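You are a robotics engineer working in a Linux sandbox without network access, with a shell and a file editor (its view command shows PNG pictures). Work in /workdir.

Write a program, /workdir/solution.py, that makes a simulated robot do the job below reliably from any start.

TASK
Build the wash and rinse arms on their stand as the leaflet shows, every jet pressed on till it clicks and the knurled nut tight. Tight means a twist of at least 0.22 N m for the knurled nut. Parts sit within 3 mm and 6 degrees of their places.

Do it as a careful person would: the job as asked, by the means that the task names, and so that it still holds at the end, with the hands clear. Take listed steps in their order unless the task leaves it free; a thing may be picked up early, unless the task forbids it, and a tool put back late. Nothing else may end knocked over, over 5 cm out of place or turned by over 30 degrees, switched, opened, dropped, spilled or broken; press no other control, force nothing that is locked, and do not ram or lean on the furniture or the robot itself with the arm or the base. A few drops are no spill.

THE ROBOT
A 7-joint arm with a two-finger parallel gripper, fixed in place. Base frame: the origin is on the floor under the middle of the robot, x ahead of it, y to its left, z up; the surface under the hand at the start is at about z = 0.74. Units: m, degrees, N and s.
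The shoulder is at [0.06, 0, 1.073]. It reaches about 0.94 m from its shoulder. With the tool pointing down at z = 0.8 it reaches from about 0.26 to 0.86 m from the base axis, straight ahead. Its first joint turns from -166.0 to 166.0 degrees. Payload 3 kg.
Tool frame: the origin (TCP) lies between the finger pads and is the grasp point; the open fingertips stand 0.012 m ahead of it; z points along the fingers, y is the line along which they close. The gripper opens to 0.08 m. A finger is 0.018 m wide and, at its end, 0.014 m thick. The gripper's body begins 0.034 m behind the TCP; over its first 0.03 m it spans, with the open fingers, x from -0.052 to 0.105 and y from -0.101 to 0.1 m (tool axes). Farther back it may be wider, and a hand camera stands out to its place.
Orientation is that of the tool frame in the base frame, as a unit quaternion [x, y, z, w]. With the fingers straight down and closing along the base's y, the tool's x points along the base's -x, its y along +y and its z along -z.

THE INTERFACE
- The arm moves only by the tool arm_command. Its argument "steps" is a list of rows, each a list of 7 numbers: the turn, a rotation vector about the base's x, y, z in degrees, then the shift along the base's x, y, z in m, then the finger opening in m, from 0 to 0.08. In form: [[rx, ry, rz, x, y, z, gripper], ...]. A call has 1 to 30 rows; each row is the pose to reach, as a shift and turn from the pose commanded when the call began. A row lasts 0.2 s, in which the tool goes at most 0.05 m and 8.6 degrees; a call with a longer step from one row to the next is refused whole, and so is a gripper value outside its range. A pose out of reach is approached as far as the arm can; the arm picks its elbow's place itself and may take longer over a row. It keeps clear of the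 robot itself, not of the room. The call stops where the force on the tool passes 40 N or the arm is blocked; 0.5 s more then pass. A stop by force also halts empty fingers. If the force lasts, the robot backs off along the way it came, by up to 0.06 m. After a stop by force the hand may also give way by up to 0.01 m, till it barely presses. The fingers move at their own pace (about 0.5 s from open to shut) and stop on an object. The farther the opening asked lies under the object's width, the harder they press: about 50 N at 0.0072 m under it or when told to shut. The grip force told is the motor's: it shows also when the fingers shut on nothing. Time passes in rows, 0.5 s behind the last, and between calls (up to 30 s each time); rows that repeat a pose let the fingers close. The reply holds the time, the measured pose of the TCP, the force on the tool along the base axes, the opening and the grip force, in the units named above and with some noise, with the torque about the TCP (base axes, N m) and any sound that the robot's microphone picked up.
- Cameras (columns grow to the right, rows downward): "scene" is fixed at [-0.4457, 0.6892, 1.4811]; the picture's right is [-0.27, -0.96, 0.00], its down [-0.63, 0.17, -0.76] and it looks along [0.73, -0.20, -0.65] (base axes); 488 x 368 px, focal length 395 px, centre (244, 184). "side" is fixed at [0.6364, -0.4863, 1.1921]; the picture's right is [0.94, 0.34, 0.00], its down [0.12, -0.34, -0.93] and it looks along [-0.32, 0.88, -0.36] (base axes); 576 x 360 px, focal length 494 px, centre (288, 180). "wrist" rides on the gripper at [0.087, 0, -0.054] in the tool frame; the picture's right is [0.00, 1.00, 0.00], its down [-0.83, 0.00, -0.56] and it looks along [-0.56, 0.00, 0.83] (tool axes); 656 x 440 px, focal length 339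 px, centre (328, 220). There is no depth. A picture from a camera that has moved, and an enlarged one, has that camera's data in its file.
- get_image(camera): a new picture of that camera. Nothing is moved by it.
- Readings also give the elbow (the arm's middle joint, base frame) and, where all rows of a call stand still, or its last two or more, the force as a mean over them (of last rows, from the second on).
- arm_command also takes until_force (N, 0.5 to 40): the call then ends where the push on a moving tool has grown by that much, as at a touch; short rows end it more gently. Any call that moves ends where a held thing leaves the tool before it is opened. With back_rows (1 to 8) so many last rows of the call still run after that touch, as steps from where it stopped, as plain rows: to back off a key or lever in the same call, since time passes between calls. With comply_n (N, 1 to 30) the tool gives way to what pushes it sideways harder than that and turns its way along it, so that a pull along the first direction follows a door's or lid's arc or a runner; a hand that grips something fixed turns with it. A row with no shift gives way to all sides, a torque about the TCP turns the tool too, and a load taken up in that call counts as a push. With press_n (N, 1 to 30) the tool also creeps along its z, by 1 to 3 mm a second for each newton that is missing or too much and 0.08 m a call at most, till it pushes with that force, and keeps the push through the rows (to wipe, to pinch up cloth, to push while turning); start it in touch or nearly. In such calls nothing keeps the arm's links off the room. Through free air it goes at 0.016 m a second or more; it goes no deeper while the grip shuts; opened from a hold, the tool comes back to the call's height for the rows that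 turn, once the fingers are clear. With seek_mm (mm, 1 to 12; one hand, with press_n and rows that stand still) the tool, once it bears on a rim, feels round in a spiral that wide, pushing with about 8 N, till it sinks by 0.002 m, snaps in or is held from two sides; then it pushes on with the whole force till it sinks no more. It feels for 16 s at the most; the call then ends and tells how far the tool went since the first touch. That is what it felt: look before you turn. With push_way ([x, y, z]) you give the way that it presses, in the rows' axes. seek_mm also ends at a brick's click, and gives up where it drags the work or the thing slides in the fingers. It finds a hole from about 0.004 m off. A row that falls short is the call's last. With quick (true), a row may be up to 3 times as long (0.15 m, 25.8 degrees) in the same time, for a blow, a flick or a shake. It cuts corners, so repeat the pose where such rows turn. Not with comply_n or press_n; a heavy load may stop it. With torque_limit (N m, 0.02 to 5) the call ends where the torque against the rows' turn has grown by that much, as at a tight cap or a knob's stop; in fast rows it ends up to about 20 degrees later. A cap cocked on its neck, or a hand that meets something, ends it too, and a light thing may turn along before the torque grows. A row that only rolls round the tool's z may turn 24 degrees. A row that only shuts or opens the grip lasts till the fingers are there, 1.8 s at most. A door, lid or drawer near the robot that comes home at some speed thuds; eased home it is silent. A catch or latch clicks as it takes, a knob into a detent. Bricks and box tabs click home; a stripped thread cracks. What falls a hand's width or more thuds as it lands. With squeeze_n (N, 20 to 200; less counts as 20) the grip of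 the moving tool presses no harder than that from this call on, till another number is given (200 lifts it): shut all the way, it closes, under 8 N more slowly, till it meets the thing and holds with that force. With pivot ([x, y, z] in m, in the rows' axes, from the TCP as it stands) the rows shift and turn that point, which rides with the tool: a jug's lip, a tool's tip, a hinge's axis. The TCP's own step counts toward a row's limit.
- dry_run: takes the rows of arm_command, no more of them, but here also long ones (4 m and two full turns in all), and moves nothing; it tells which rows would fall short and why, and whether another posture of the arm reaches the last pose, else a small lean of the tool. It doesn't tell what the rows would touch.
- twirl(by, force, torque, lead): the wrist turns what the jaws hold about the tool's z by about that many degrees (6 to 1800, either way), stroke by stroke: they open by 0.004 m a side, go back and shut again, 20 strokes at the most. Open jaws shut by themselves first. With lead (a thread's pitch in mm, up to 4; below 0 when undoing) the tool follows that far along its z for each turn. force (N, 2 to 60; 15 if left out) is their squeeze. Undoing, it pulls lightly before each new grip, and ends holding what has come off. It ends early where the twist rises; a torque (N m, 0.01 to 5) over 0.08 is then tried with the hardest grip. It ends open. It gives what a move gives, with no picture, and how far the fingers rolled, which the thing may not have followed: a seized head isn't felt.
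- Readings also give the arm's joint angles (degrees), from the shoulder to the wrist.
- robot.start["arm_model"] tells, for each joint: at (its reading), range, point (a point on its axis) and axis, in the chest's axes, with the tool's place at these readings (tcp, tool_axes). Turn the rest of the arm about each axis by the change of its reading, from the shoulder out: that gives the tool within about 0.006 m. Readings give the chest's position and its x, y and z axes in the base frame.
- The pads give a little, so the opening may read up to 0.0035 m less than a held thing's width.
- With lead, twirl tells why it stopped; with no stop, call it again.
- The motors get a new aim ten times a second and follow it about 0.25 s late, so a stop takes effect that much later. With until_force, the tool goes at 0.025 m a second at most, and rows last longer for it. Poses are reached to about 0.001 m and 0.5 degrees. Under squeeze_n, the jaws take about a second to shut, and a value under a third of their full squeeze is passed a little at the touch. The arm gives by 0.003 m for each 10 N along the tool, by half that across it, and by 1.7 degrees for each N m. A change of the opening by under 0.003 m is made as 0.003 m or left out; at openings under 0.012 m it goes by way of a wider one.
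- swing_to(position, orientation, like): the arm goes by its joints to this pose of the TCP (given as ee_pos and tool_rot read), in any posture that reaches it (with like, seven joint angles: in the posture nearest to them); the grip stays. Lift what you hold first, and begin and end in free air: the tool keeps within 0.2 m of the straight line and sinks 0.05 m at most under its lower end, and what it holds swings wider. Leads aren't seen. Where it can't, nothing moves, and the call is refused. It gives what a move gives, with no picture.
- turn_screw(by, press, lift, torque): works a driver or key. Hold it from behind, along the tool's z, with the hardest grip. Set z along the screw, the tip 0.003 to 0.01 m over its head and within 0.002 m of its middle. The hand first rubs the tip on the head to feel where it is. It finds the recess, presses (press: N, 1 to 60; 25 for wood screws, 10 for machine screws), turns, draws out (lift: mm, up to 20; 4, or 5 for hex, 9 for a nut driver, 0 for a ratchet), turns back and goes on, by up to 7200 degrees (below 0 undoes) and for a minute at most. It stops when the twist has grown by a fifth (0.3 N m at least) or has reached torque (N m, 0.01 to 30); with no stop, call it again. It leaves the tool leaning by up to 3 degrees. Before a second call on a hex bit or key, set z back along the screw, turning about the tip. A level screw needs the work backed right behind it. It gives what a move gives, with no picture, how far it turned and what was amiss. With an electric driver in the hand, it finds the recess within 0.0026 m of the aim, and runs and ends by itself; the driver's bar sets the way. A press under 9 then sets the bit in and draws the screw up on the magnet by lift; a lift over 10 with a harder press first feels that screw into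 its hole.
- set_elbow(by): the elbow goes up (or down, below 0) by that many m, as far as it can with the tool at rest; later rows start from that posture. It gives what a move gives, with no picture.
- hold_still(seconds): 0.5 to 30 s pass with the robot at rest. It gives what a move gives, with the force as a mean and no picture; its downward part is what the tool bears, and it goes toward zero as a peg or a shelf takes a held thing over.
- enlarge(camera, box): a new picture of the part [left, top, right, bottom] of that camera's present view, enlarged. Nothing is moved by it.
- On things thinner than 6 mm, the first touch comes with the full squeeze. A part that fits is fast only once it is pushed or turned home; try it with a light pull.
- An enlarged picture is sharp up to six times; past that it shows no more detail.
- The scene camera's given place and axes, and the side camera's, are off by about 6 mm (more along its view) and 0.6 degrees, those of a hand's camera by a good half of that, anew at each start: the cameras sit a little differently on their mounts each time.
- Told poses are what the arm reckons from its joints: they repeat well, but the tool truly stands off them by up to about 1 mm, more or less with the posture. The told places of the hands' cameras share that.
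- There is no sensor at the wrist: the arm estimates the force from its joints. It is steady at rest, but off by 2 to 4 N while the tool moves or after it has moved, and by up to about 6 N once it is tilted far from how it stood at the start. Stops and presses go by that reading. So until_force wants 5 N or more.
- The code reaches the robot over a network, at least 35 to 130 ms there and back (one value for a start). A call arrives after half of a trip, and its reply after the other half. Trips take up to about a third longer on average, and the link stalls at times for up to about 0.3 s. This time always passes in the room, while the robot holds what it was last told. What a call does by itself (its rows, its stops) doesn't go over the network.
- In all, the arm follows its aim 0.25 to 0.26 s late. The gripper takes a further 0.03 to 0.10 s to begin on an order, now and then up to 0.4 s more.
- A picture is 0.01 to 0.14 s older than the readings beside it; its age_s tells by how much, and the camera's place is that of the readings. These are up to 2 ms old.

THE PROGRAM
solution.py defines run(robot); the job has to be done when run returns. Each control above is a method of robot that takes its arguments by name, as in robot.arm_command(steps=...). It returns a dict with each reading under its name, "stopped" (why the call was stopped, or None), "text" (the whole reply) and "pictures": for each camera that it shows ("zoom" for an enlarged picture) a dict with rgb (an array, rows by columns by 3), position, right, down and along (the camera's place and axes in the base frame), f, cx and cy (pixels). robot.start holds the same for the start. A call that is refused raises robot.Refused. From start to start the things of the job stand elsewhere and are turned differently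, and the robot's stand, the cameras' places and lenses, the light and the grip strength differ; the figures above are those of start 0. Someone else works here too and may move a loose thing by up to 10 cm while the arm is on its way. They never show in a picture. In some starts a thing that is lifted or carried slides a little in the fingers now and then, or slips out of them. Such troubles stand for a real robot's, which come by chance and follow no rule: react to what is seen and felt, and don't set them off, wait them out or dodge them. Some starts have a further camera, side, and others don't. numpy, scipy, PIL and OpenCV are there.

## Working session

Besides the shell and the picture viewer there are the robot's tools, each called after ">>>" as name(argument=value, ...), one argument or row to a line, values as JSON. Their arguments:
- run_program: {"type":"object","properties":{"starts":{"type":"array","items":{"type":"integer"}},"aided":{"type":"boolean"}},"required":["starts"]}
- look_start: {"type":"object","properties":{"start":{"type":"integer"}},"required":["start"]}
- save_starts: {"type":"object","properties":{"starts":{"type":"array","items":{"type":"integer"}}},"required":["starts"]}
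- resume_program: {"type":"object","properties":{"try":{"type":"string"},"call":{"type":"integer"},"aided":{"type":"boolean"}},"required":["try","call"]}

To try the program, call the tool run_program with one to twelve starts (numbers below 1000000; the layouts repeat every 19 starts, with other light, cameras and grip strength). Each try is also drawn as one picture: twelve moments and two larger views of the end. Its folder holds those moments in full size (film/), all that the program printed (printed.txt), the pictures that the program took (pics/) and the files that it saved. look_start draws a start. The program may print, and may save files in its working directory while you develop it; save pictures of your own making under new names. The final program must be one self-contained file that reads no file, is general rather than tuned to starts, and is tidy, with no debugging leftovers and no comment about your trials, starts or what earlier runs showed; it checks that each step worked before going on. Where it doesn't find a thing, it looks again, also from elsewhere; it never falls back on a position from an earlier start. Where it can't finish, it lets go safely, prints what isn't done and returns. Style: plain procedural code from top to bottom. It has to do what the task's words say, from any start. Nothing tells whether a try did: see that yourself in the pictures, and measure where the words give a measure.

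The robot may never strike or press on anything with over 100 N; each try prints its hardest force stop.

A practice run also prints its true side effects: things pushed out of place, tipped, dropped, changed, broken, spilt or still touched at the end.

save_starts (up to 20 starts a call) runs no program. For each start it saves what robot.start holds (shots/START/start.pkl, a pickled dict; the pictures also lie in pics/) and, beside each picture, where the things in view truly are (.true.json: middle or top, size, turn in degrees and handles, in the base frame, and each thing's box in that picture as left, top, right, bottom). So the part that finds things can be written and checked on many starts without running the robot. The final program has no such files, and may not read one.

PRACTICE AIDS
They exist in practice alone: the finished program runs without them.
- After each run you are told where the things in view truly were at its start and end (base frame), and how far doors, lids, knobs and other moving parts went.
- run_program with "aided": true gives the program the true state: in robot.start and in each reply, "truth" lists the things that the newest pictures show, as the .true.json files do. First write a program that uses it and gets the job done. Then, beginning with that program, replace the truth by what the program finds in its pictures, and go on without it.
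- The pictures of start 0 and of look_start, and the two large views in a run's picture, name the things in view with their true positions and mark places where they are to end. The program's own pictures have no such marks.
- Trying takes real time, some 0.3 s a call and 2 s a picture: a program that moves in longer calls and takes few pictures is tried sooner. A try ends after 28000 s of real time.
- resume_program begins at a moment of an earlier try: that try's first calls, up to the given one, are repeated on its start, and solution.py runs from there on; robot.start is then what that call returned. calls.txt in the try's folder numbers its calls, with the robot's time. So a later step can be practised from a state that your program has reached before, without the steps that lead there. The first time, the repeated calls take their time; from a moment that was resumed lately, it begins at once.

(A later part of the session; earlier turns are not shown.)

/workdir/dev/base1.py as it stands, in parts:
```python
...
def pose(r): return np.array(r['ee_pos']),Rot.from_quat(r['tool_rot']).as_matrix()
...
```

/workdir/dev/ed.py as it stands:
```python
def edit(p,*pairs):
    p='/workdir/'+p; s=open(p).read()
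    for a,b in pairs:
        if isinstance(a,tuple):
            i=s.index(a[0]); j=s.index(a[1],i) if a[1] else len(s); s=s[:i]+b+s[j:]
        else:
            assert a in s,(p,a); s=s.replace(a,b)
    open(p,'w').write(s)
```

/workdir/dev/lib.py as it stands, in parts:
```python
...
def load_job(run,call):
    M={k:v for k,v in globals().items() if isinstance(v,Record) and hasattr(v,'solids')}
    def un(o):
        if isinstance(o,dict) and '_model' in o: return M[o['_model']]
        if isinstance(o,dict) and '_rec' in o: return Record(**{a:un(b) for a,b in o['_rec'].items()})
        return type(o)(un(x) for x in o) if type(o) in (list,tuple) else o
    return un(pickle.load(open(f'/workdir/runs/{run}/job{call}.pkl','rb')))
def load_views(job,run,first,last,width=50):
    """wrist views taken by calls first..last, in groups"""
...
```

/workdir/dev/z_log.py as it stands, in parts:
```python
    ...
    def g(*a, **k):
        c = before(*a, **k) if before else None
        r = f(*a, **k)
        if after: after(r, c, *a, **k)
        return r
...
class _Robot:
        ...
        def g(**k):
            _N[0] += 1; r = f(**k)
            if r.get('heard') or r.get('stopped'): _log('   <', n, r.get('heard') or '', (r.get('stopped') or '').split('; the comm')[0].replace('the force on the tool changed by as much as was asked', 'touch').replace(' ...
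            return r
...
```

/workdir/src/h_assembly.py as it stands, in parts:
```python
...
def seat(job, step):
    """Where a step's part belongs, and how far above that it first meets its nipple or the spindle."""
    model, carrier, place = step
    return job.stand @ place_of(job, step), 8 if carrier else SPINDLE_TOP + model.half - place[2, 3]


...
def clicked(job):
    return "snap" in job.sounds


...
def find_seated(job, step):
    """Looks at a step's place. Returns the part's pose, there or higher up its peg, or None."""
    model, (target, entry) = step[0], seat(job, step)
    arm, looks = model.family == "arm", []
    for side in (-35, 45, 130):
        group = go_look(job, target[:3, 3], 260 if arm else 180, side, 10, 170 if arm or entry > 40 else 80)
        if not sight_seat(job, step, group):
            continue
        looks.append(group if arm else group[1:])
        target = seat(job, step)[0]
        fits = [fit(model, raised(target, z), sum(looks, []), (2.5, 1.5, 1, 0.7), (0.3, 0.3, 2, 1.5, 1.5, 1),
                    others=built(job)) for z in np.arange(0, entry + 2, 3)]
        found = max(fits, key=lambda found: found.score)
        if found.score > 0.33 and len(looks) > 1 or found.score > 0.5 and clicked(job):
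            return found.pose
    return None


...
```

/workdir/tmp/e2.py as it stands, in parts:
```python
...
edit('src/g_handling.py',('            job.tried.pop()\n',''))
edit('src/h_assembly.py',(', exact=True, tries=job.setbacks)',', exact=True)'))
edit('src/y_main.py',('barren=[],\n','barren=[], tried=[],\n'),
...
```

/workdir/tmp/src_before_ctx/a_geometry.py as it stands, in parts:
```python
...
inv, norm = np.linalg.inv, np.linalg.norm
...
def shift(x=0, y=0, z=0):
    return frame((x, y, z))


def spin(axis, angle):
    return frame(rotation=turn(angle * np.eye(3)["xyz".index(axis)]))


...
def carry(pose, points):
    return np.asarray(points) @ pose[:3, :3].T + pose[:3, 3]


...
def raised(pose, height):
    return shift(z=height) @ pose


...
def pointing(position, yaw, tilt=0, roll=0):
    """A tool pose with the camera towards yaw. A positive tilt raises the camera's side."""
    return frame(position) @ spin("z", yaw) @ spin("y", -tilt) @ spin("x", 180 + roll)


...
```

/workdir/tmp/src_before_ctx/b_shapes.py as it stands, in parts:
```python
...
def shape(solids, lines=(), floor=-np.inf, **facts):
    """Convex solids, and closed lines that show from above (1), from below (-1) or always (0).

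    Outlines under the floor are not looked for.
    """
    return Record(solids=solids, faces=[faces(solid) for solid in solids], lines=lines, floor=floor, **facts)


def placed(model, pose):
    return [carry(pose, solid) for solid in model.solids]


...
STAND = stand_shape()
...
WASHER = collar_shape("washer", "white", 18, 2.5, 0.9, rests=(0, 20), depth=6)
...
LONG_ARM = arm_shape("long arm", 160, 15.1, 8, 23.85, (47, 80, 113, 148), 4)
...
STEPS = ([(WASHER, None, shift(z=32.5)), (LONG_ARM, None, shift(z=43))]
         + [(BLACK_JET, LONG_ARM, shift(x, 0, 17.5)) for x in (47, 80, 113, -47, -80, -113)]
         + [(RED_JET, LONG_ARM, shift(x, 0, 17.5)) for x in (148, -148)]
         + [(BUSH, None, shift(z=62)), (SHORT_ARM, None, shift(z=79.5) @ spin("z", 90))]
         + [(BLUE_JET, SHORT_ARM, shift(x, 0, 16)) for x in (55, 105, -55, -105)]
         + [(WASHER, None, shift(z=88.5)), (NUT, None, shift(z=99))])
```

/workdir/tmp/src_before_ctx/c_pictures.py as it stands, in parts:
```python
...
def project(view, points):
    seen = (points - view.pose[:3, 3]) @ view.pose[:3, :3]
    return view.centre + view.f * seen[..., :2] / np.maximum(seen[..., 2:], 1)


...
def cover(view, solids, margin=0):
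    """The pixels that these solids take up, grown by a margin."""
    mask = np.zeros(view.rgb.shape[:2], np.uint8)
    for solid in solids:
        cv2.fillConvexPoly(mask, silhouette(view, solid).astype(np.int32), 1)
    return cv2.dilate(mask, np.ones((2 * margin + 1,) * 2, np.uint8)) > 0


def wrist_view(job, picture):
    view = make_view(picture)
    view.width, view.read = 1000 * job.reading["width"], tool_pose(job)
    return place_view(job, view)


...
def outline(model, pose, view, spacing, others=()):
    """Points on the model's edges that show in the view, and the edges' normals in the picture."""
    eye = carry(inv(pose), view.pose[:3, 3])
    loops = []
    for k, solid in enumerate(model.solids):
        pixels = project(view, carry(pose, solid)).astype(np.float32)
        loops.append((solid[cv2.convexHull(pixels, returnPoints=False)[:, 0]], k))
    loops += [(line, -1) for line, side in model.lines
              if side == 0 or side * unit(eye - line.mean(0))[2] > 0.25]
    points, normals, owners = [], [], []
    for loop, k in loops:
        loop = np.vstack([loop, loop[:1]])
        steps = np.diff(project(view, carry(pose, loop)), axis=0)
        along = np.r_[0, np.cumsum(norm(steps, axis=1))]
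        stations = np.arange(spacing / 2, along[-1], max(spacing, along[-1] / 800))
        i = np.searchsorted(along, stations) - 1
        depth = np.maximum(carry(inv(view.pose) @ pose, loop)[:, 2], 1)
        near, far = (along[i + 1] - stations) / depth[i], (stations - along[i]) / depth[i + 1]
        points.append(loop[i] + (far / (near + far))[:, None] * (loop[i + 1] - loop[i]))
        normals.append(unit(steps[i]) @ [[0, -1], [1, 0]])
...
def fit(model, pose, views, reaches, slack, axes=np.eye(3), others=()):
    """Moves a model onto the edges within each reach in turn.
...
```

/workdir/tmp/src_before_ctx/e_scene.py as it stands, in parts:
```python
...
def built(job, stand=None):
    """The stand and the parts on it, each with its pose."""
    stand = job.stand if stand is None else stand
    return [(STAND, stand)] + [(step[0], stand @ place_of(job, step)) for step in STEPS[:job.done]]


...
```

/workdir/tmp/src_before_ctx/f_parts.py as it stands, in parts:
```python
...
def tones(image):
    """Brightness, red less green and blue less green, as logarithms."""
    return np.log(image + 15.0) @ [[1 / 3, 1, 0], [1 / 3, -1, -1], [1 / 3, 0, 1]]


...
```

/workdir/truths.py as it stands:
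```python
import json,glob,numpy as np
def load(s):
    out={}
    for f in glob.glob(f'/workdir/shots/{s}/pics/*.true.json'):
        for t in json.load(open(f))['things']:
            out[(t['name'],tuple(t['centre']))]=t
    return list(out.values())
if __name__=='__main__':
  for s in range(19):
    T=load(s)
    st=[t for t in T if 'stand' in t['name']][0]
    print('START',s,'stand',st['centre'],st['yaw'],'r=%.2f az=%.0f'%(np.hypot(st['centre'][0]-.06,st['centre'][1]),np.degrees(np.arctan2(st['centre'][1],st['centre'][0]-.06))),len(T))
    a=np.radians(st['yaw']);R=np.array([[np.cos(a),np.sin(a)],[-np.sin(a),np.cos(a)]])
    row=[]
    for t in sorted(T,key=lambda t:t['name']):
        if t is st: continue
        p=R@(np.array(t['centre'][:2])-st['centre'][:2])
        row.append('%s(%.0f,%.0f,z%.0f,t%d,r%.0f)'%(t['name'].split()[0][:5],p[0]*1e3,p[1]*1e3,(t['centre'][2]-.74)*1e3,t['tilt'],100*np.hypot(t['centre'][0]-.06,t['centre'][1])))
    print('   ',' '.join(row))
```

```bash
cd /workdir; python3 - <<'P'
import cv2,glob,numpy as np
fs=[glob.glob(f'runs/029_start{s}/{d}_*')[0] for s,ds in ((10,('d002','d005','d063','d066')),(13,('d002','d005','d062','d065'))) for d in ds]
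ims=[cv2.resize(cv2.imread(f),(492,330)) for f in fs]
cv2.imwrite('tmp/w.jpg',np.vstack([np.hstack(ims[:4]),np.hstack(ims[4:])]))
P
awk '/STEP 2 /{f=1} /STEP 3 /{f=0} f' runs/029_start15/log.txt | cut -c1-170; awk '/STEP 16 /{f=1} /STEP 17 /{f=0} f' runs/029_start19/log.txt | cut -c1-170; sed -n 1,22p runs/029_start24/log.txt | cut -c1-220
```

```text
125   181 STEP 2 long arm [ 0.  0. 43.]
132   195  match long arm 2 False 0.54+0.54 [-375.   -10.    17.2] lean 2 
132   195  grasp cost 7 [44.8  0.3  2. ] [39.9  0.   7.5] open 47 True  1 cpu 0.1
140   207  picked sc 0.63 [ 0.1  0.6 -0.1 -0.1 -0.6  0.1] w 32.0
143   211  grip 0.23/0.78 [-0.3  0.1  3.5 -0.5 -4.1 -0. ] d006
145   211  seat True 0.60 0.60 [ 0.5  0.2 -0.2 -0.   0.   0. ] d007
148   213  grip 0.81/0.82 [ 0.1 -0.1 -0.  -0.2  0.1 -0. ] d008
150   213   track False 0.00 2 [0.  0.  0.1 0.  0.  0. ]
150   213  seat False 0.30 0.00 [0. 0. 0. 0. 0. 0.] d009
153   218   track False 0.21 2 [-0.2 -0.1 -0.1 -0.  -0.  -0.2]
159   222   swing True [ 49.   1.   7. 116.  -0.  63.   0.] to [ 49.  -5.   7. 118.   1.  74.  -0.]
161   224   swing True [ 49.  -5.   7. 118.   1.  74.  -0.] to [ 48.  -4.   6. 117.   1.  75.  -0.]
163   226   swing True [ 48.  -4.   6. 117.   1.  75.  -0.] to [ 49.  -2.   7. 116.   0.  75.  -0.]
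165   229   swing True [ 49.  -2.   7. 116.   0.  75.  -0.] to [ 92. -10.   3. 124.   1.  74.  -0.]
166   229 stand found [424.7 534.3 739.2] 0.88
169   233   track True 0.40 2 [ 1.   1.   0.6  0.  -0.   0.3]
172   236  grip 0.83/0.83 [ 0.   0.  -0.  -0.   0.   0.1] d010
174   236   track False 0.00 2 [ 0.   0.  -0.1  0.   0.   0. ]
174   236  seat False 0.29 0.00 [0. 0. 0. 0. 0. 0.] d011
177   240   track False 0.20 2 [ 0.   0.  -0.3 -0.  -0.  -0.1]
183   245   swing True [ 81.   1. -25. 116.   1.  63.  -0.] to [ 58.  -5.  -2. 118.  -0.  75.   0.]
185   247   swing True [ 58.  -5.  -2. 118.  -0.  75.   0.] to [ 57.  -4.  -2. 117.  -0.  74.   0.]
187   249   swing True [ 57.  -4.  -2. 117.  -0.  74.   0.] to [ 58.  -3.  -2. 116.  -0.  74.   0.]
189   252   swing True [ 58.  -3.  -2. 116.  -0.  74.   0.] to [ 92. -10.   3. 124.   1.  74.  -0.]
190   252 stand found [424.9 534.3 739.1] 0.84
193   257   track True 0.39 2 [ 0.9  0.9  0.9  0.  -0.   0.4]
196   260  grip 0.81/0.82 [-0.1  0.1  0.   0.  -0.   0. ] d012
198   260   track False 0.00 2 [ 0.   0.  -0.4  0.   0.   0. ]
198   260  seat False 0.32 0.00 [0. 0. 0. 0. 0. 0.] d013
201   264   track False 0.21 2 [ 0.2  0.3 -0.5 -0.  -0.  -0.1]
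207   270   swing True [ 81.   1. -25. 116.   0.  63.  -0.] to [ 58.  -4.  -2. 118.  -0.  75.   0.]
209   272   swing True [ 58.  -4.  -2. 118.  -0.  75.   0.] to [ 57.  -4.  -2. 117.  -0.  74.  -0.]
211   274   swing True [ 57.  -4.  -2. 117.  -0.  74.  -0.] to [ 58.  -3.  -2. 116.  -0.  75.   0.]
213   278   swing True [ 58.  -3.  -2. 116.  -0.  75.   0.] to [ 92. -10.   4. 124.   1.  74.  -0.]
214   278 stand found [425.  534.4 739.2] 0.86
217   283   track True 0.39 2 [ 0.8  0.6  0.6  0.  -0.   0.3]
217   283 SETBACK the place for the long arm isn't seen clearly
220   284  grip 0.74/0.74 [ 0.1 -0.1  0.   0.1 -0.   0. ] d014
220   284  set down [-311.  -146.4   25.7] [-34.3   4.   -0. ] lean 1 cpu 0.2
222   290  release z26.1 [0.4, -1.2, -2.3] [ 89.  45.  -3.  98.  -2.  38. -57.]
246   321 survey lon(-272,-138|0.54) sho(286,-60|0.58) red(-254,38|0.93) red(-314,86|0.82) blu(426,62|0.91) blu(186,-110|0.90) blu(340,-160|0.79) blu(180,-156|0.76) nut(2
246   321 STEP 2 long arm [ 0.  0. 43.]
255   342  seated None d015
262   356  match long arm 2 False 0.54+0.54 [-273.  -139.    16.1] lean 0 
262   356  grasp cost 4 [-34.4  -0.1  -0.2] [39.9  0.   7.5] open 47 True  1 cpu 0.1
270   367  picked sc 0.64 [ 0.3 -0.2  0.  -0.  -0.1  0.2] w 31.6
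273   370  grip 0.80/0.80 [ 0.  -0.  -0.1  0.3 -0.   0.1] d016
275   370  seat True 0.68 0.67 [-0.7  0.6 -0.2 -0.   0.  -0.5] d017
277   374  threaded at [0. 0.] yaw [-46.3  -0.2  -0.4]
278   374    < arm_command  row 5: touch z104.0 [0.6, 0.7, -2.5] 
278   376  release z104.0 [0.6, 0.7, -2.5] [ 60.  36.  -1. 102.   1.  42. -75.]
286   387  seated 0.50 [-0.1  0.6  1.1  1.7 -1.2  0.1] d018
295   400  seated None d019
295   400 EMPTY black jet False 0.21 0.16 0.16
862  1242 STEP 16 blue jet [-105.    0.   16.]
869  1255  match blue jet 2 False 0.70+0.37 [405.3 -85.4   7.6] lean 90 
869  1255  grasp cost 230 [-122.5  -19.1  -15.9] [ 7.8 -0.  12.7] open 22 False  15 cpu 0.8
877  1267  picked sc 0.80 [ 0.2  0.1  0.2  0.3 -0.1 -0.2] w 14.0
879  1267  grip 0.86/0.90 [ 0.1  0.  -0.3  0.  -0.6  0.1] d063
879  1267  set down [351.4 -75.2  24.9] [-122.5   41.    -0. ] lean 30 cpu 0.1
881  1272  release z24.3 [-2.0, 3.0, 1.5] [ 34.  39.  -7. 111. -16.  67. -19.]
889  1284  match blue jet 2 False 0.76+0.39 [352.  -79.1  17.8] lean 1 
889  1284  grasp cost 4 [-103.1    0.6    0. ] [0.  0.  4.5] open 32 True  15 cpu 0.2
897  1294  picked sc 0.76 [ 0.4  0.2  0.1  0.   0.  -0. ] w 14.0
900  1297  grip 0.79/0.80 [-0.   0.  -0.  -0.  -0.1  0. ] d064
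902  1297  seat True 0.53 0.55 0.32 [ 0.  -0.3  0.3  0.   0.  -0.1] d065
904  1300    < arm_command  row 5: touch z108.3 [-1.6, -0.6, 6.5] 
907  1304    < arm_command  row 5: touch z108.3 [-1.1, -1.9, 3.8] 
910  1307    < arm_command  row 5: touch z108.3 [-2.7, -1.3, 5.7] 
913  1311    < arm_command  row 3: touch z108.3 [-0.2, 1.9, 4.1] 
916  1314    < arm_command  row 5: touch z106.5 [-1.6, -0.7, 2.7] 
919  1318    < arm_command  row 4: touch z108.0 [-0.6, -2.1, 3.6] 
922  1321    < arm_command  row 5: touch z108.1 [-0.2, 0.0, 6.9] 
925  1325    < arm_command  row 5: touch z108.1 [1.1, 1.0, 1.2] 
928  1329    < arm_command  row 5: touch z107.1 [-1.4, 0.3, 2.7] 
931  1332    < arm_command  row 3: touch z108.2 [-1.4, -0.2, 1.6] 
934  1336    < arm_command  row 5: touch z108.4 [-0.9, -0.1, 3.5] 
935  1338 SETBACK the blue jet doesn't go on
938  1340  grip 0.81/0.82 [ 0.  -0.  -0.1 -0.1  0.8  0. ] d066
938  1340  set down [-223.5 -139.3   23.1] [-136.7   -1.    -0. ] lean 0 cpu 0.1
940  1345  release z22.9 [-2.6, 1.6, 2.0] [ 70.  34.  16. 125. -24.  24.  62.]
946  1353   track True 0.38 2 [-0.  -0.1 -0.3  0.  -0.   0. ]
957  1372   swing True [ 29.   2.  57. 116.  -1.  63.  66.] to [ 36.  10.   1. 104.  -0.  66.  72.]
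963  1378 survey blu(-223,-140|0.75) nut(209,-168|0.54) was(223,144|0.23)
963  1378 STEP 16 blue jet [-105.    0.   16.]
972  1392  seated None d067
979  1403  match blue jet 2 False 0.85+0.43 [-223.1 -139.3   18.1] lean 0 
979  1403  grasp cost 3 [-43.7  -0.2   0.2] [0.  0.  4.5] open 32 True  15 cpu 0.2
987  1413  picked sc 0.93 [-0.   0.1  0.   0.1  0.2 -0. ] w 14.3
990  1417  grip 0.78/0.79 [-0.   0.1 -0.2 -0.   0.7 -0. ] d068
992  1417  seat True 0.52 0.53 0.37 [ 0.3  0.   0.4  0.   0.  -0.2] d069
997  1423    < arm_command  row 4: touch z105.0 [0.0, 1.1, 0.8] 
1000  1427    < arm_command  row 4: touch z106.8 [-0.8, -0.2, 2.3] 
1003  1430    < arm_command  row 5: touch z106.7 [-0.3, 1.7, 4.1] 
1006  1436  threaded at [ 0. -1.] yaw [-136.8   -0.9    0.6]
1007  1436    < arm_command  row 7: touch z100.5 [-0.1, 1.9, 3.5] 
1007  1438  release z100.5 [-0.1, 1.9, 3.5] [ 46.  10.  16. 147. -10.  23.  29.]
1018  1452    < arm_command snap  z114.5 [-2.1, -1.9, 23.7] 
1019  1455  press 3/2 5/1 9/2 12/3 18/3 24/3
1022  1457  seated 0.82 [-0.5  0.5 -1.6  0.5 -0.4  0.1] d070
1028  1463  seated 0.35 [-0.3 -0.1 -3.  -2.3  1.9  0. ] d071
1028  1463 EMPTY washer True 0.35 0.35
  6     5   swing True [ 28.   1.   1. 116.   0.  63.  29.] to [ 49. -23.   1. 136.   0.  75.  -0.]
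  7     5 stand found [385.7 429.8 746.5] 0.67
 25    24 cal [389.7 434.3 740. ] -46.2 [-5.2  0.7  5.9  0.1 -0.1  0.2]
 43    47 survey lon(-397,-49|0.70) sho(358,51|0.64) red(-304,114|0.24) red(-310,210|0.19) blu(320,-102|0.31) blu(184,-54|0.27) blu(382,-104|0.27) blu(182,-146|0.24) nut(350,-178|0.22) bla(-170,-158|0.28) bla(-250,-50|0.
 49    62  match blue jet 2 False 0.88+0.54 [182.2 -53.7  15.9] lean 90 
 49    62  grasp cost 228 [-89.6 -25.   -0. ] [-2.3  0.   9.7] open 32 False  15 cpu 0.7
 49    62  grasp cost 183 [-89.6  35.   -0. ] [-4.7  0.  13.2] open 32 False  0 cpu 0.6
 49    62  grasp cost 183 [-89.6  35.   -0. ] [-4.7  0.  13.2] open 32 False  0 cpu 0.6
 55    69    < arm_command  row 6: the force on the tool passed its limit at 40 N (the readings ar z30.7 [-0.4, 0.8, 2.2] 
 57    74 SETBACK the fingers missed the blue jet
 81   106 survey lon(-397,-49|0.70) sho(357,50|0.61) red(-304,112|0.76) red(-310,210|0.68) blu(320,-102|0.95) blu(382,-104|0.85) blu(180,-146|0.74) blu(250,-68|0.35) nut(350,-178|0.67) bla(-250,-144|0.91) bla(-282,-96|0.
 87   120  match blue jet 2 False 0.91+0.61 [ 179.8 -146.2   15.5] lean 90 
 87   120  grasp cost 121 [-90.9  54.9   0. ] [-4.4 -0.   6.9] open 32 False  15 cpu 0.3
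 87   120  grasp cost 121 [-90.9  54.9   0. ] [-4.4 -0.   6.9] open 32 False  0 cpu 0.2
 93   129  match black jet 2 False 0.85+0.26 [-249.6  -51.3   17.5] lean 0 
 93   129  grasp cost 4 [-42.8  -0.1  -0.2] [0.  0.  4.5] open 34 True  7 cpu 0.3
 93   129  grasp cost 4 [-42.8  -0.1  -0.2] [0.  0.  4.5] open 34 True  0 cpu 0.2
 99   139  match black jet 2 False 0.78+0.24 [-211.1  -22.4   17.5] lean 0 
 99   139  grasp cost 4 [-35.1  -0.2  -0.3] [0.  0.  4.4] open 34 True  7 cpu 0.2
 99   139  grasp cost 4 [-35.1  -0.2  -0.3] [0.  0.  4.4] open 34 True  0 cpu 0.2
105   149  match black jet 2 False 0.80+0.48 [-169.6 -161.2    8.8] lean 132 
105   149  grasp cost 226 [-97.3   3.3   0. ] [ 2.2 -0.   9.7] open 34 False  7 cpu 0.2
```

View /workdir/tmp/w.jpg

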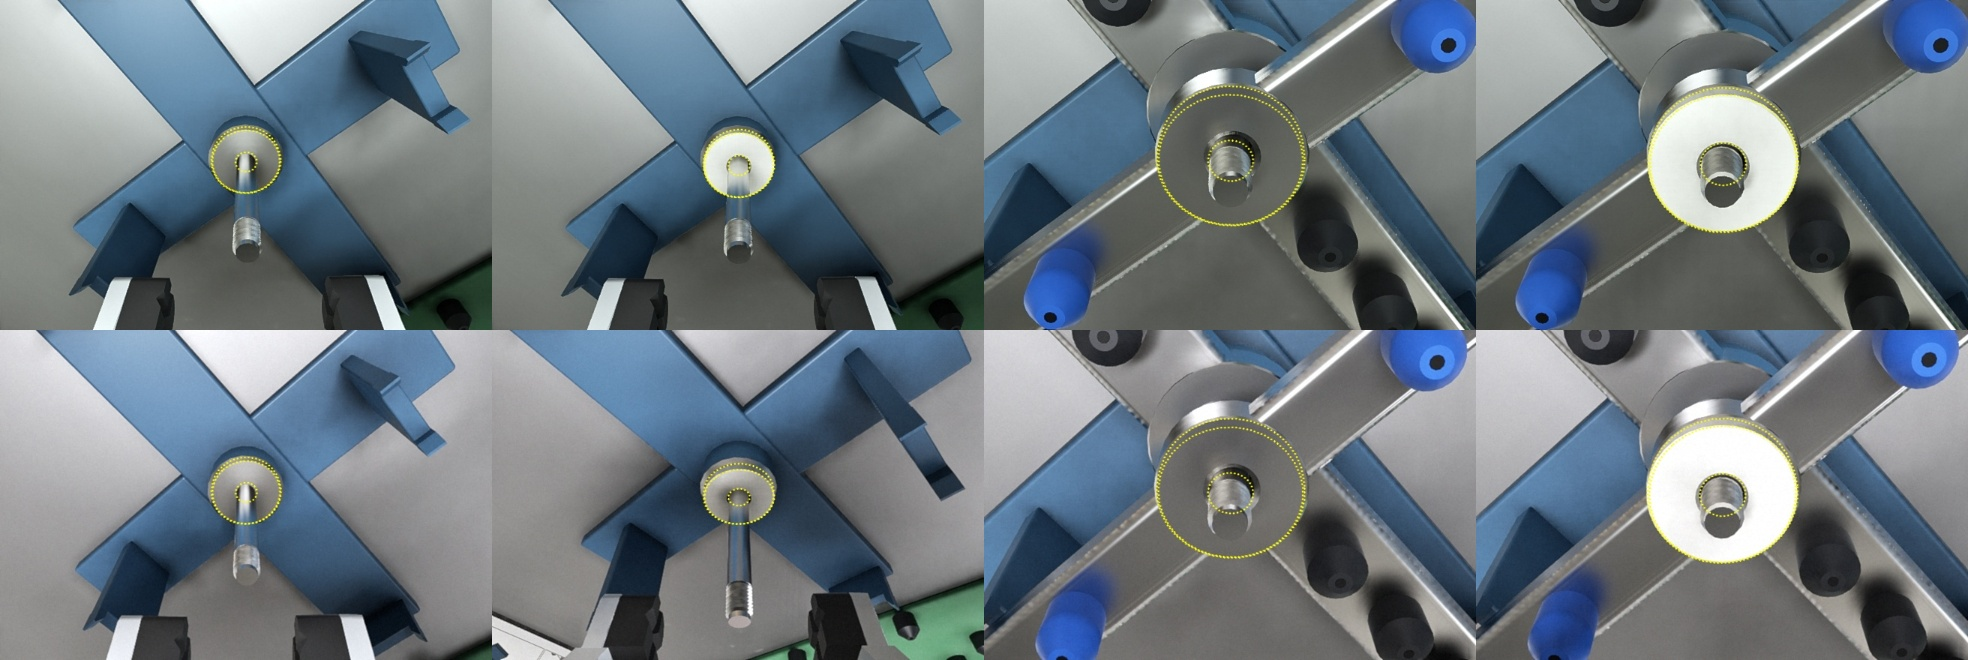

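```bash
cd /workdir; python3 - <<'P'
import cv2,glob,numpy as np
fs=[glob.glob(f'runs/029_start{s}/{d}_*')[0] for s,ds in ((15,('d007','d009','d017')),(19,('d064','d065','d069'))) for d in ds]
ims=[cv2.imread(f) for f in fs]
cv2.imwrite('tmp/w.jpg',np.vstack([np.hstack(ims[:3]),np.hstack(ims[3:])]))
P
sed -n 54,58p runs/029_start24/calls.txt | cut -c1-400; grep -H "passed its limit" runs/0{2[3-9]}*/log.txt | cut -c1-200
```

```text
54 68.9 s arm_command
55 70.9 s arm_command
56 72.3 s arm_command
57 73.7 s arm_command
58 78.4 s arm_commandgrep: runs/0{2[3-9]}*/log.txt: No such file or directory
```

View /workdir/tmp/w.jpg

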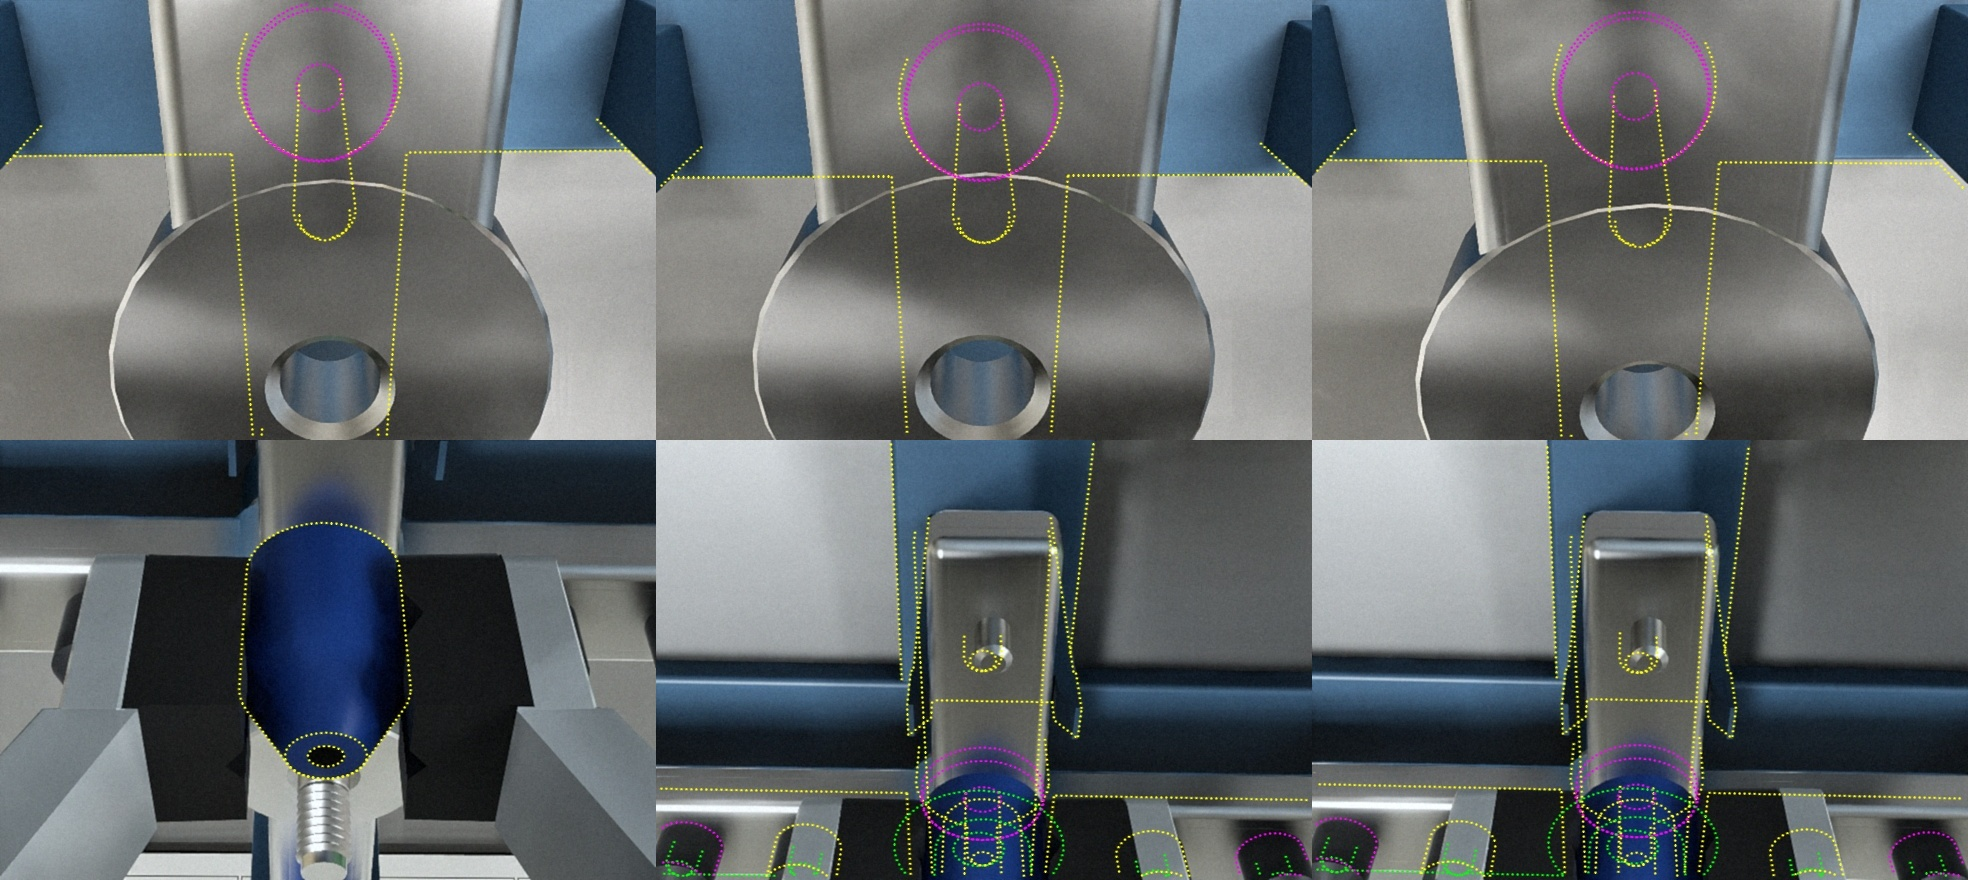

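```bash
cd /workdir; grep -H "passed its limit" runs/02[3-9]*/log.txt | cut -c1-200; cat runs/02[79]*/log.txt | awk '/STEP/{k=$5} /threaded at/{gsub(/[\[\]]/," "); print k, $5, $6}' | sort | uniq -c; cat runs/02[79]*/log.txt | awk '/STEP/{k=$5} / seat True/{ if (k=="blue"||k=="black"||k=="red") print k, $7}' | sort -k1,1 -k2n | awk '{a[$1]=a[$1]" "$2} END{for(k in a) print k, substr(a[k],1,200)}'
cat > dev/q1.py <<'P'
from lib import *
import re
# washer presence: height and brightness
for run in sorted(glob.glob('/workdir/runs/029_*')):
    run=run.split('/')[-1]
    L=open(f'/workdir/runs/{run}/log.txt').read().split('\n')
    steps=[(int(l.split()[0]),int(l.split()[3])) for l in L if ' STEP ' in l]
    for call,k in steps:
        if k not in (1,17): continue
        job=load_job(run,call); step=STEPS[k-1]
        nxt=[int(l.split()[0]) for l in L if ' seated 0' in l and int(l.split()[0])>call][:1]
        for name,end in [('empty',call)]+[('there',n) for n in nxt]:
            G=load_views(job,run,end-5,end,44)[-2:]
            target,entry=seat(job,step)
            V=[g[-1] for g in G]
            fits=[fit(WASHER,raised(target,z),V,(2.5,1.5,1,.7),(.3,.3,2,1.5,1.5,1),others=built(job)) for z in np.arange(0,entry+2,3)]
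            f=max(fits,key=lambda f:f.score)
            hi=[g for g in fits if g.pose[2,3]>target[2,3]-1.3]
            br=[np.median(tones(v.rgb[cover(v,placed(WASHER,f.pose))]),axis=0)[0]-job.table_tone[0] for v in V]
            print(run,k,name,'%.2f z%.1f'%(f.score,f.pose[2,3]-target[2,3]),'hi %.2f'%max([g.score for g in hi],default=0),np.array(br), [int(np.median(v.rgb[cover(v,placed(WASHER,f.pose))])) for v in V])
P
cd dev; python3 q1.py
```

```text
runs/028_start26/log.txt:604   869    < arm_command  row 1: the force on the tool passed its limit at 40 N (the readings ar z22.5 [1.1, 0.5, 1.3] 
runs/028_start26/log.txt:914  1327    < arm_command  row 1: the force on the tool passed its limit at 40 N (the readings ar z27.0 [-0.9, -0.5, 4.8] 
runs/029_start24/log.txt: 55    69    < arm_command  row 6: the force on the tool passed its limit at 40 N (the readings ar z30.7 [-0.4, 0.8, 2.2] 
      9 black -0. -0.
     34 black -0. 0.
     12 black 0. -0.
     61 black 0. 0.
      2 black 1.1 0.
      6 blue -0. -0.
      3 blue -0. 0.
     20 blue 0. -0.
      2 blue 0. -1.
     37 blue 0. 0.
      1 blue 1.1 -0.
      3 blue 1.1 0.
      1 bush -0. 0.
      5 bush 0. -0.
     11 bush 0. 0.
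      1 bush 1.1 0.
      1 long -0. -0.
      4 long -0. 0.
      3 long 0. -0.
     10 long 0. 0.
      2 long 1.1 0.
      1 nut -0. -0.
      3 nut -0. 0.
      6 nut 0. -0.
      6 nut 0. 0.
      2 nut 1.1 -0.
      7 red -0. 0.
      6 red 0. -0.
      1 red 0. -1.
     19 red 0. 0.
      3 red 1.1 0.
      1 short -0. -0.
      2 short -0. 0.
      6 short 0. -0.
      9 short 0. 0.
      2 washer -0. -0.
      4 washer -0. 0.
     13 washer 0. -0.
     17 washer 0. 0.
      2 washer 1.1 -0.
red  0.36 0.40 0.42 0.43 0.44 0.45 0.45 0.46 0.47 0.47 0.49 0.49 0.50 0.50 0.51 0.52 0.52 0.52 0.52 0.52 0.53 0.53 0.53 0.54 0.54 0.55 0.55 0.56 0.57 0.57 0.57 0.57 0.58 0.61 0.61 0.64
black  0.30 0.32 0.32 0.34 0.34 0.36 0.36 0.38 0.39 0.39 0.40 0.40 0.40 0.41 0.41 0.41 0.42 0.42 0.43 0.43 0.43 0.43 0.44 0.44 0.44 0.44 0.44 0.44 0.44 0.44 0.44 0.44 0.45 0.45 0.45 0.45 0.46 0.46 0.46 0.46
blue  0.25 0.26 0.28 0.29 0.30 0.31 0.32 0.33 0.34 0.34 0.37 0.37 0.38 0.38 0.39 0.41 0.43 0.44 0.45 0.45 0.46 0.47 0.47 0.47 0.47 0.49 0.49 0.49 0.50 0.51 0.51 0.51 0.51 0.52 0.52 0.52 0.52 0.52 0.53 0.53
029_start10 1 empty 0.55 z-4.1 hi 0.12 [-0.02  0.16] [102, 126]
029_start10 1 there 0.66 z0.7 hi 0.66 [0.5  0.68] [182, 222]
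029_start10 17 empty 0.40 z-2.7 hi 0.19 [-0.   -0.14] [106, 91]
029_start10 17 there 0.69 z-0.2 hi 0.69 [0.5  0.71] [186, 232]
029_start13 1 empty 0.61 z-4.0 hi 0.36 [0.17 0.06] [155, 138]
029_start13 1 there 0.59 z0.4 hi 0.59 [0.51 0.07] [224, 139]
029_start13 17 empty 0.37 z-2.6 hi 0.18 [-0.23 -0.19] [98, 104]
029_start13 17 there 0.65 z-0.3 hi 0.65 [0.36 0.62] [190, 252]
029_start15 1 empty 0.56 z-4.0 hi 0.31 [-0.2   0.06] [103, 138]
029_start15 1 there 0.62 z0.6 hi 0.62 [0.51 0.25] [224, 170]
029_start15 17 empty 0.36 z-2.2 hi 0.27 [-0.4  -0.22] [84, 103]
029_start15 17 there 0.69 z0.6 hi 0.69 [0.39 0.59] [201, 252]
029_start19 1 empty 0.61 z-3.9 hi 0.35 [-0.03  0.09] [122, 140]
029_start19 1 there 0.64 z-0.3 hi 0.64 [0.53 0.08] [225, 138]
029_start19 17 empty 0.35 z-3.0 hi 0.10 [-0.49 -0.29] [75, 94]
029_start19 17 there 0.68 z0.2 hi 0.68 [0.37 0.6 ] [198, 254]
numpy/_core/fromnumeric.py:3860: RuntimeWarning: Mean of empty slice.
  return _methods._mean(a, axis=axis, dtype=dtype,
numpy/_core/_methods.py:136: RuntimeWarning: invalid value encountered in divide
  ret = um.true_divide(
numpy/_core/_methods.py:144: RuntimeWarning: invalid value encountered in scalar divide
  ret = ret.dtype.type(ret / rcount)
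Traceback (most recent call last):
  File "/workdir/dev/q1.py", line 20, in <module>
    print(run,k,name,'%.2f z%.1f'%(f.score,f.pose[2,3]-target[2,3]),'hi %.2f'%max([g.score for g in hi],default=0),np.array(br), [int(np.median(v.rgb[cover(v,placed(WASHER,f.pose))])) for v in V])
                                                                                                                                  ~~~^^^^^^^^^^^^^^^^^^^^^^^^^^^^^^^^^^^^^^^^^^^^^^^^^^
ValueError: cannot convert float NaN to integer
```

```bash
cd /workdir; for f in runs/02[2-9]*/log.txt; do awk '/STEP/{k=$5 $4; e=0} /release/{e=1} e&&/seated 0/{gsub(/[\[\]]/," "); print k, $7; e=0}' $f; done | grep -e washer -e bush -e long -e short | sort -k1,1 -k2n | awk '{a[$1]=a[$1]" "$2} END{for(k in a) print k, a[k]}'
cat > dev/q2.py <<'P'
from lib import *
job=load_job('029_start15',125); step=STEPS[1]
for call in (145,150):
    G=load_views(job,'029_start15',call-2,call,32); print([[v.call for v in g] for g in G])
    V=[G[-2][0],G[-1][1]] if len(G)>1 else G[0]
    held=shift(39.6,0,11)@spin('y',-2)@spin('x',180)
    for v in V:
        pose=v.tool@held
        print(carry(inv(v.pose)@pose,LONG_ARM.solids[0])[:,2].min(), v.blind.mean(), cover(v,placed(LONG_ARM,pose),1).mean(), [round(cover(v,[s]).mean(),2) for s in placed(LONG_ARM,pose)])
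P
cd dev; python3 q2.py
```

```text
short12  -0.4 -0.3 -0.2 -0.2 -0.2 -0.1 -0.1 0. 0.1 0.1 0.2 0.2 0.2 0.4 0.4 0.4 0.5 0.5 0.5 0.5 0.6 0.7 0.7 0.7 0.8 0.9 0.9
long2  -0.6 -0.6 -0.3 -0.2 -0.2 -0.1 -0. 0.1 0.2 0.4 0.4 0.4 0.5 0.5 0.7 0.7 0.8 0.8 0.8 0.8 0.9 0.9 1. 1. 1. 1. 1. 1.1 1.1 1.1 1.2 1.2 1.3
washer1  -0.1 0. 0.2 0.2 0.2 0.3 0.3 0.3 0.3 0.4 0.4 0.4 0.4 0.4 0.4 0.5 0.5 0.5 0.5 0.5 0.6 0.6 0.6 0.6 0.6 0.7 0.7 0.7 0.7 0.8 0.8 0.9 0.9 4.9 5.1 5.2 5.2 5.3 5.3 5.4
bush11  -0.5 -0.5 -0.5 -0.4 -0.3 -0.3 -0.2 -0.2 -0.1 -0.1 -0.1 -0.1 -0.1 -0. -0. 0. 0.1 0.2 0.2 0.2 0.2 0.2 0.3 0.3 0.4 0.5 0.6
washer17  -0.8 -0.5 -0.2 -0.2 -0.2 -0.1 -0.1 -0.1 -0. 0. 0.1 0.1 0.1 0.2 0.2 0.2 0.4 0.5 0.6 0.6 0.6 0.6 0.6 0.7 0.7 0.7
[[143], [144, 145]]
-8.219198163811754 0.0746119733924612 0.973925997782705 [np.float64(0.97), np.float64(0.32), np.float64(0.0), np.float64(0.0), np.float64(0.0), np.float64(0.0), np.float64(0.0), np.float64(0.0), np.float64(0.0), np.float64(0.0)]
-8.219198163811654 0.0 1.0 [np.float64(1.0), np.float64(0.4), np.float64(0.0), np.float64(0.0), np.float64(0.0), np.float64(0.0), np.float64(0.0), np.float64(0.0), np.float64(0.0), np.float64(0.0)]
[[148], [149, 150]]
-8.219198163811754 0.059465077605321506 0.9914945953436807 [np.float64(0.99), np.float64(0.35), np.float64(0.0), np.float64(0.0), np.float64(0.0), np.float64(0.0), np.float64(0.0), np.float64(0.0), np.float64(0.0), np.float64(0.0)]
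-8.21919816381164 0.0 1.0 [np.float64(1.0), np.float64(0.43), np.float64(0.0), np.float64(0.0), np.float64(0.0), np.float64(0.0), np.float64(0.0), np.float64(0.0), np.float64(0.0), np.float64(0.0)]
```

```bash
cd /workdir; for f in runs/02[2-9]*/log.txt; do awk -v f=$f '/STEP/{k=$5 $4; e=0} /release/{e=1} e&&/seated 0/&&k=="washer1"{gsub(/[\[\]]/," "); if($7>3) print f, $0; e=0}' $f; done; grep -n "silhouette" src/*.py
```

```text
runs/028_start31/log.txt 212   296  seated 0.61  -0.3 -0.3  5.3  2.6 -0.1 -0.   d007
runs/028_start31/log.txt 286   409  seated 0.57  -0.4 -0.5  5.2  2.5 -0.3 -0.   d011
runs/028_start31/log.txt 346   501  seated 0.60  -0.5 -0.1  5.2  2.5 -0.1 -0.   d015
runs/028_start31/log.txt 411   595  seated 0.57  -0.4 -0.7  5.3  2.5 -0.7  0.   d019
runs/028_start31/log.txt 522   763  seated 0.61  -0.3 -0.3  5.1  2.6 -0.5 -0.   d024
runs/028_start31/log.txt 580   844  seated 0.59  -0.1 -0.2  4.9  2.5 -1.2 -0.1  d028
runs/028_start31/log.txt 631   922  seated 0.65   0.1 -0.2  5.4  2.5 -0.1 -0.1  d032
src/c_pictures.py:24:def silhouette(view, points):
src/c_pictures.py:32:        cv2.fillConvexPoly(mask, silhouette(view, solid).astype(np.int32), 1)
```

```bash
cd /workdir; python3 - <<'P'
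import sys; sys.path.insert(0,'dev')
from ed import edit
edit('src/c_pictures.py',
(('def silhouette(view, points):','def wrist_view'),
'''def in_front(camera, solid):
    """The part of a convex solid that lies ahead of a camera at that pose."""
    depth = (solid - camera[:3, 3]) @ camera[:3, 2:3] - 30
    ahead = depth[:, 0] > 0
    share = depth[ahead, None] / (depth[ahead, None] - depth[~ahead])
    cuts = solid[ahead, None] + share * (solid[~ahead] - solid[ahead, None])
    return np.vstack([solid[ahead], cuts.reshape(-1, 3)])


def silhouette(view, solid, pose=np.eye(4)):
    """Those corners of a convex solid at that pose that make up its outline in a view."""
    solid = in_front(inv(pose) @ view.pose, solid)
    if len(solid) < 3:
        return solid[:0]
    pixels = project(view, carry(pose, solid)).astype(np.float32)
    return solid[cv2.convexHull(pixels, returnPoints=False)[:, 0]]


def cover(view, solids, margin=0):
    """The pixels that these solids take up, grown by a margin."""
    mask = np.zeros(view.rgb.shape[:2], np.uint8)
    for corners in filter(len, (silhouette(view, solid) for solid in solids)):
        cv2.fillConvexPoly(mask, project(view, corners).astype(np.int32), 1)
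    return cv2.dilate(mask, np.ones((2 * margin + 1,) * 2, np.uint8)) > 0


'''),
(('''    loops = []
    for k, solid in enumerate(model.solids):''','''    loops += [(line, -1)'''),
'''    loops = [(silhouette(view, solid, pose), k) for k, solid in enumerate(model.solids)]
'''),
('''    points, normals, owners = [], [], []
    for loop, k in loops:
''','''    points, normals, owners = [np.zeros((0, 3))], [np.zeros((0, 2))], [[]]
    for loop, k in (entry for entry in loops if len(entry[0])):
'''))
edit('src/h_assembly.py',
('''        if found.score > 0.33 and len(looks) > 1 or found.score > 0.5 and clicked(job):
            return found.pose
''','''        if found.score > 0.33 and len(looks) > 1 or found.score > 0.5 and clicked(job):
            bare = model is WASHER and found.pose[2, 3] < target[2, 3] - 1.5  # its seat looks much like it
            return None if bare else found.pose
'''))
P
cd dev; python3 q2.py; cat > q3.py <<'P'
from lib import *
import re
job=load_job('029_start24',[int(f.split('job')[-1][:-4]) for f in sorted(glob.glob('/workdir/runs/029_start24/job*.pkl'),key=lambda f:int(f.split('job')[-1][:-4]))][0])
job.done=0
jet=carry(job.stand,(182.2,-53.7,15.9))
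tool=pointing((0,0,0),-89.6,35); tool[:3,3]=jet-tool[:3,:3]@(-4.7,0,13.2); tool=raised(tool,1.3)
print(tool[2,3]-job.table)
for s in placed(STAND,job.stand):
    p=carry(inv(tool),s); 
    if norm(p,axis=1).min()<130: print(p[s[:,2]>s[:,2].max()-6].round(0).tolist())
P
python3 q3.py; ls ../runs/029_start24/pics | sed -n 50,70p; sed -n 45,57p ../runs/029_start24/calls.txt
```

```text
[[143], [144, 145]]
-8.219198163811754 0.0746119733924612 0.4211959534368071 [np.float64(0.34), np.float64(0.32), np.float64(0.0), np.float64(0.0), np.float64(0.0), np.float64(0.0), np.float64(0.0), np.float64(0.0), np.float64(0.0), np.float64(0.0)]
-8.219198163811654 0.0 0.5794311252771619 [np.float64(0.47), np.float64(0.4), np.float64(0.0), np.float64(0.0), np.float64(0.0), np.float64(0.0), np.float64(0.0), np.float64(0.0), np.float64(0.0), np.float64(0.0)]
[[148], [149, 150]]
-8.219198163811754 0.059465077605321506 0.4479420731707317 [np.float64(0.36), np.float64(0.35), np.float64(0.0), np.float64(0.0), np.float64(0.0), np.float64(0.0), np.float64(0.0), np.float64(0.0), np.float64(0.0), np.float64(0.0)]
-8.21919816381164 0.0 0.6028478381374723 [np.float64(0.49), np.float64(0.43), np.float64(0.0), np.float64(0.0), np.float64(0.0), np.float64(0.0), np.float64(0.0), np.float64(0.0), np.float64(0.0), np.float64(0.0)]
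30.93621653179912
[[-219.0, 203.0, -130.0], [-247.0, 167.0, -149.0], [-47.0, 5.0, -9.0], [-74.0, -31.0, -29.0]]
[[-46.0, 14.0, -37.0], [-70.0, -16.0, -53.0], [-42.0, 9.0, -34.0], [-65.0, -21.0, -50.0]]
[[-65.0, -13.0, -56.0], [-64.0, -16.0, -61.0], [-60.0, -18.0, -53.0], [-60.0, -21.0, -58.0]]
[[-46.0, 11.0, -42.0], [-41.0, 14.0, -45.0], [-41.0, 6.0, -39.0], [-36.0, 9.0, -42.0]]
042_wrist.png
045_wrist.json
045_wrist.png
047_wrist.json
047_wrist.png
049_wrist.json
049_wrist.png
052_wrist.json
052_wrist.png
053_zoom.json
053_zoom.png
055_wrist.json
055_wrist.png
056_zoom.json
056_zoom.png
060_wrist.json
060_wrist.png
061_zoom.json
061_zoom.png
073_wrist.json
073_wrist.png
45 57.0 s get_image
46 57.1 s enlarge
47 61.5 s arm_command
48 61.6 s get_image
49 61.7 s enlarge
50 65.3 s arm_command
51 67.7 s arm_command
52 67.8 s get_image
53 67.9 s enlarge
54 68.9 s arm_command
55 70.9 s arm_command
56 72.3 s arm_command
57 73.7 s arm_command
```

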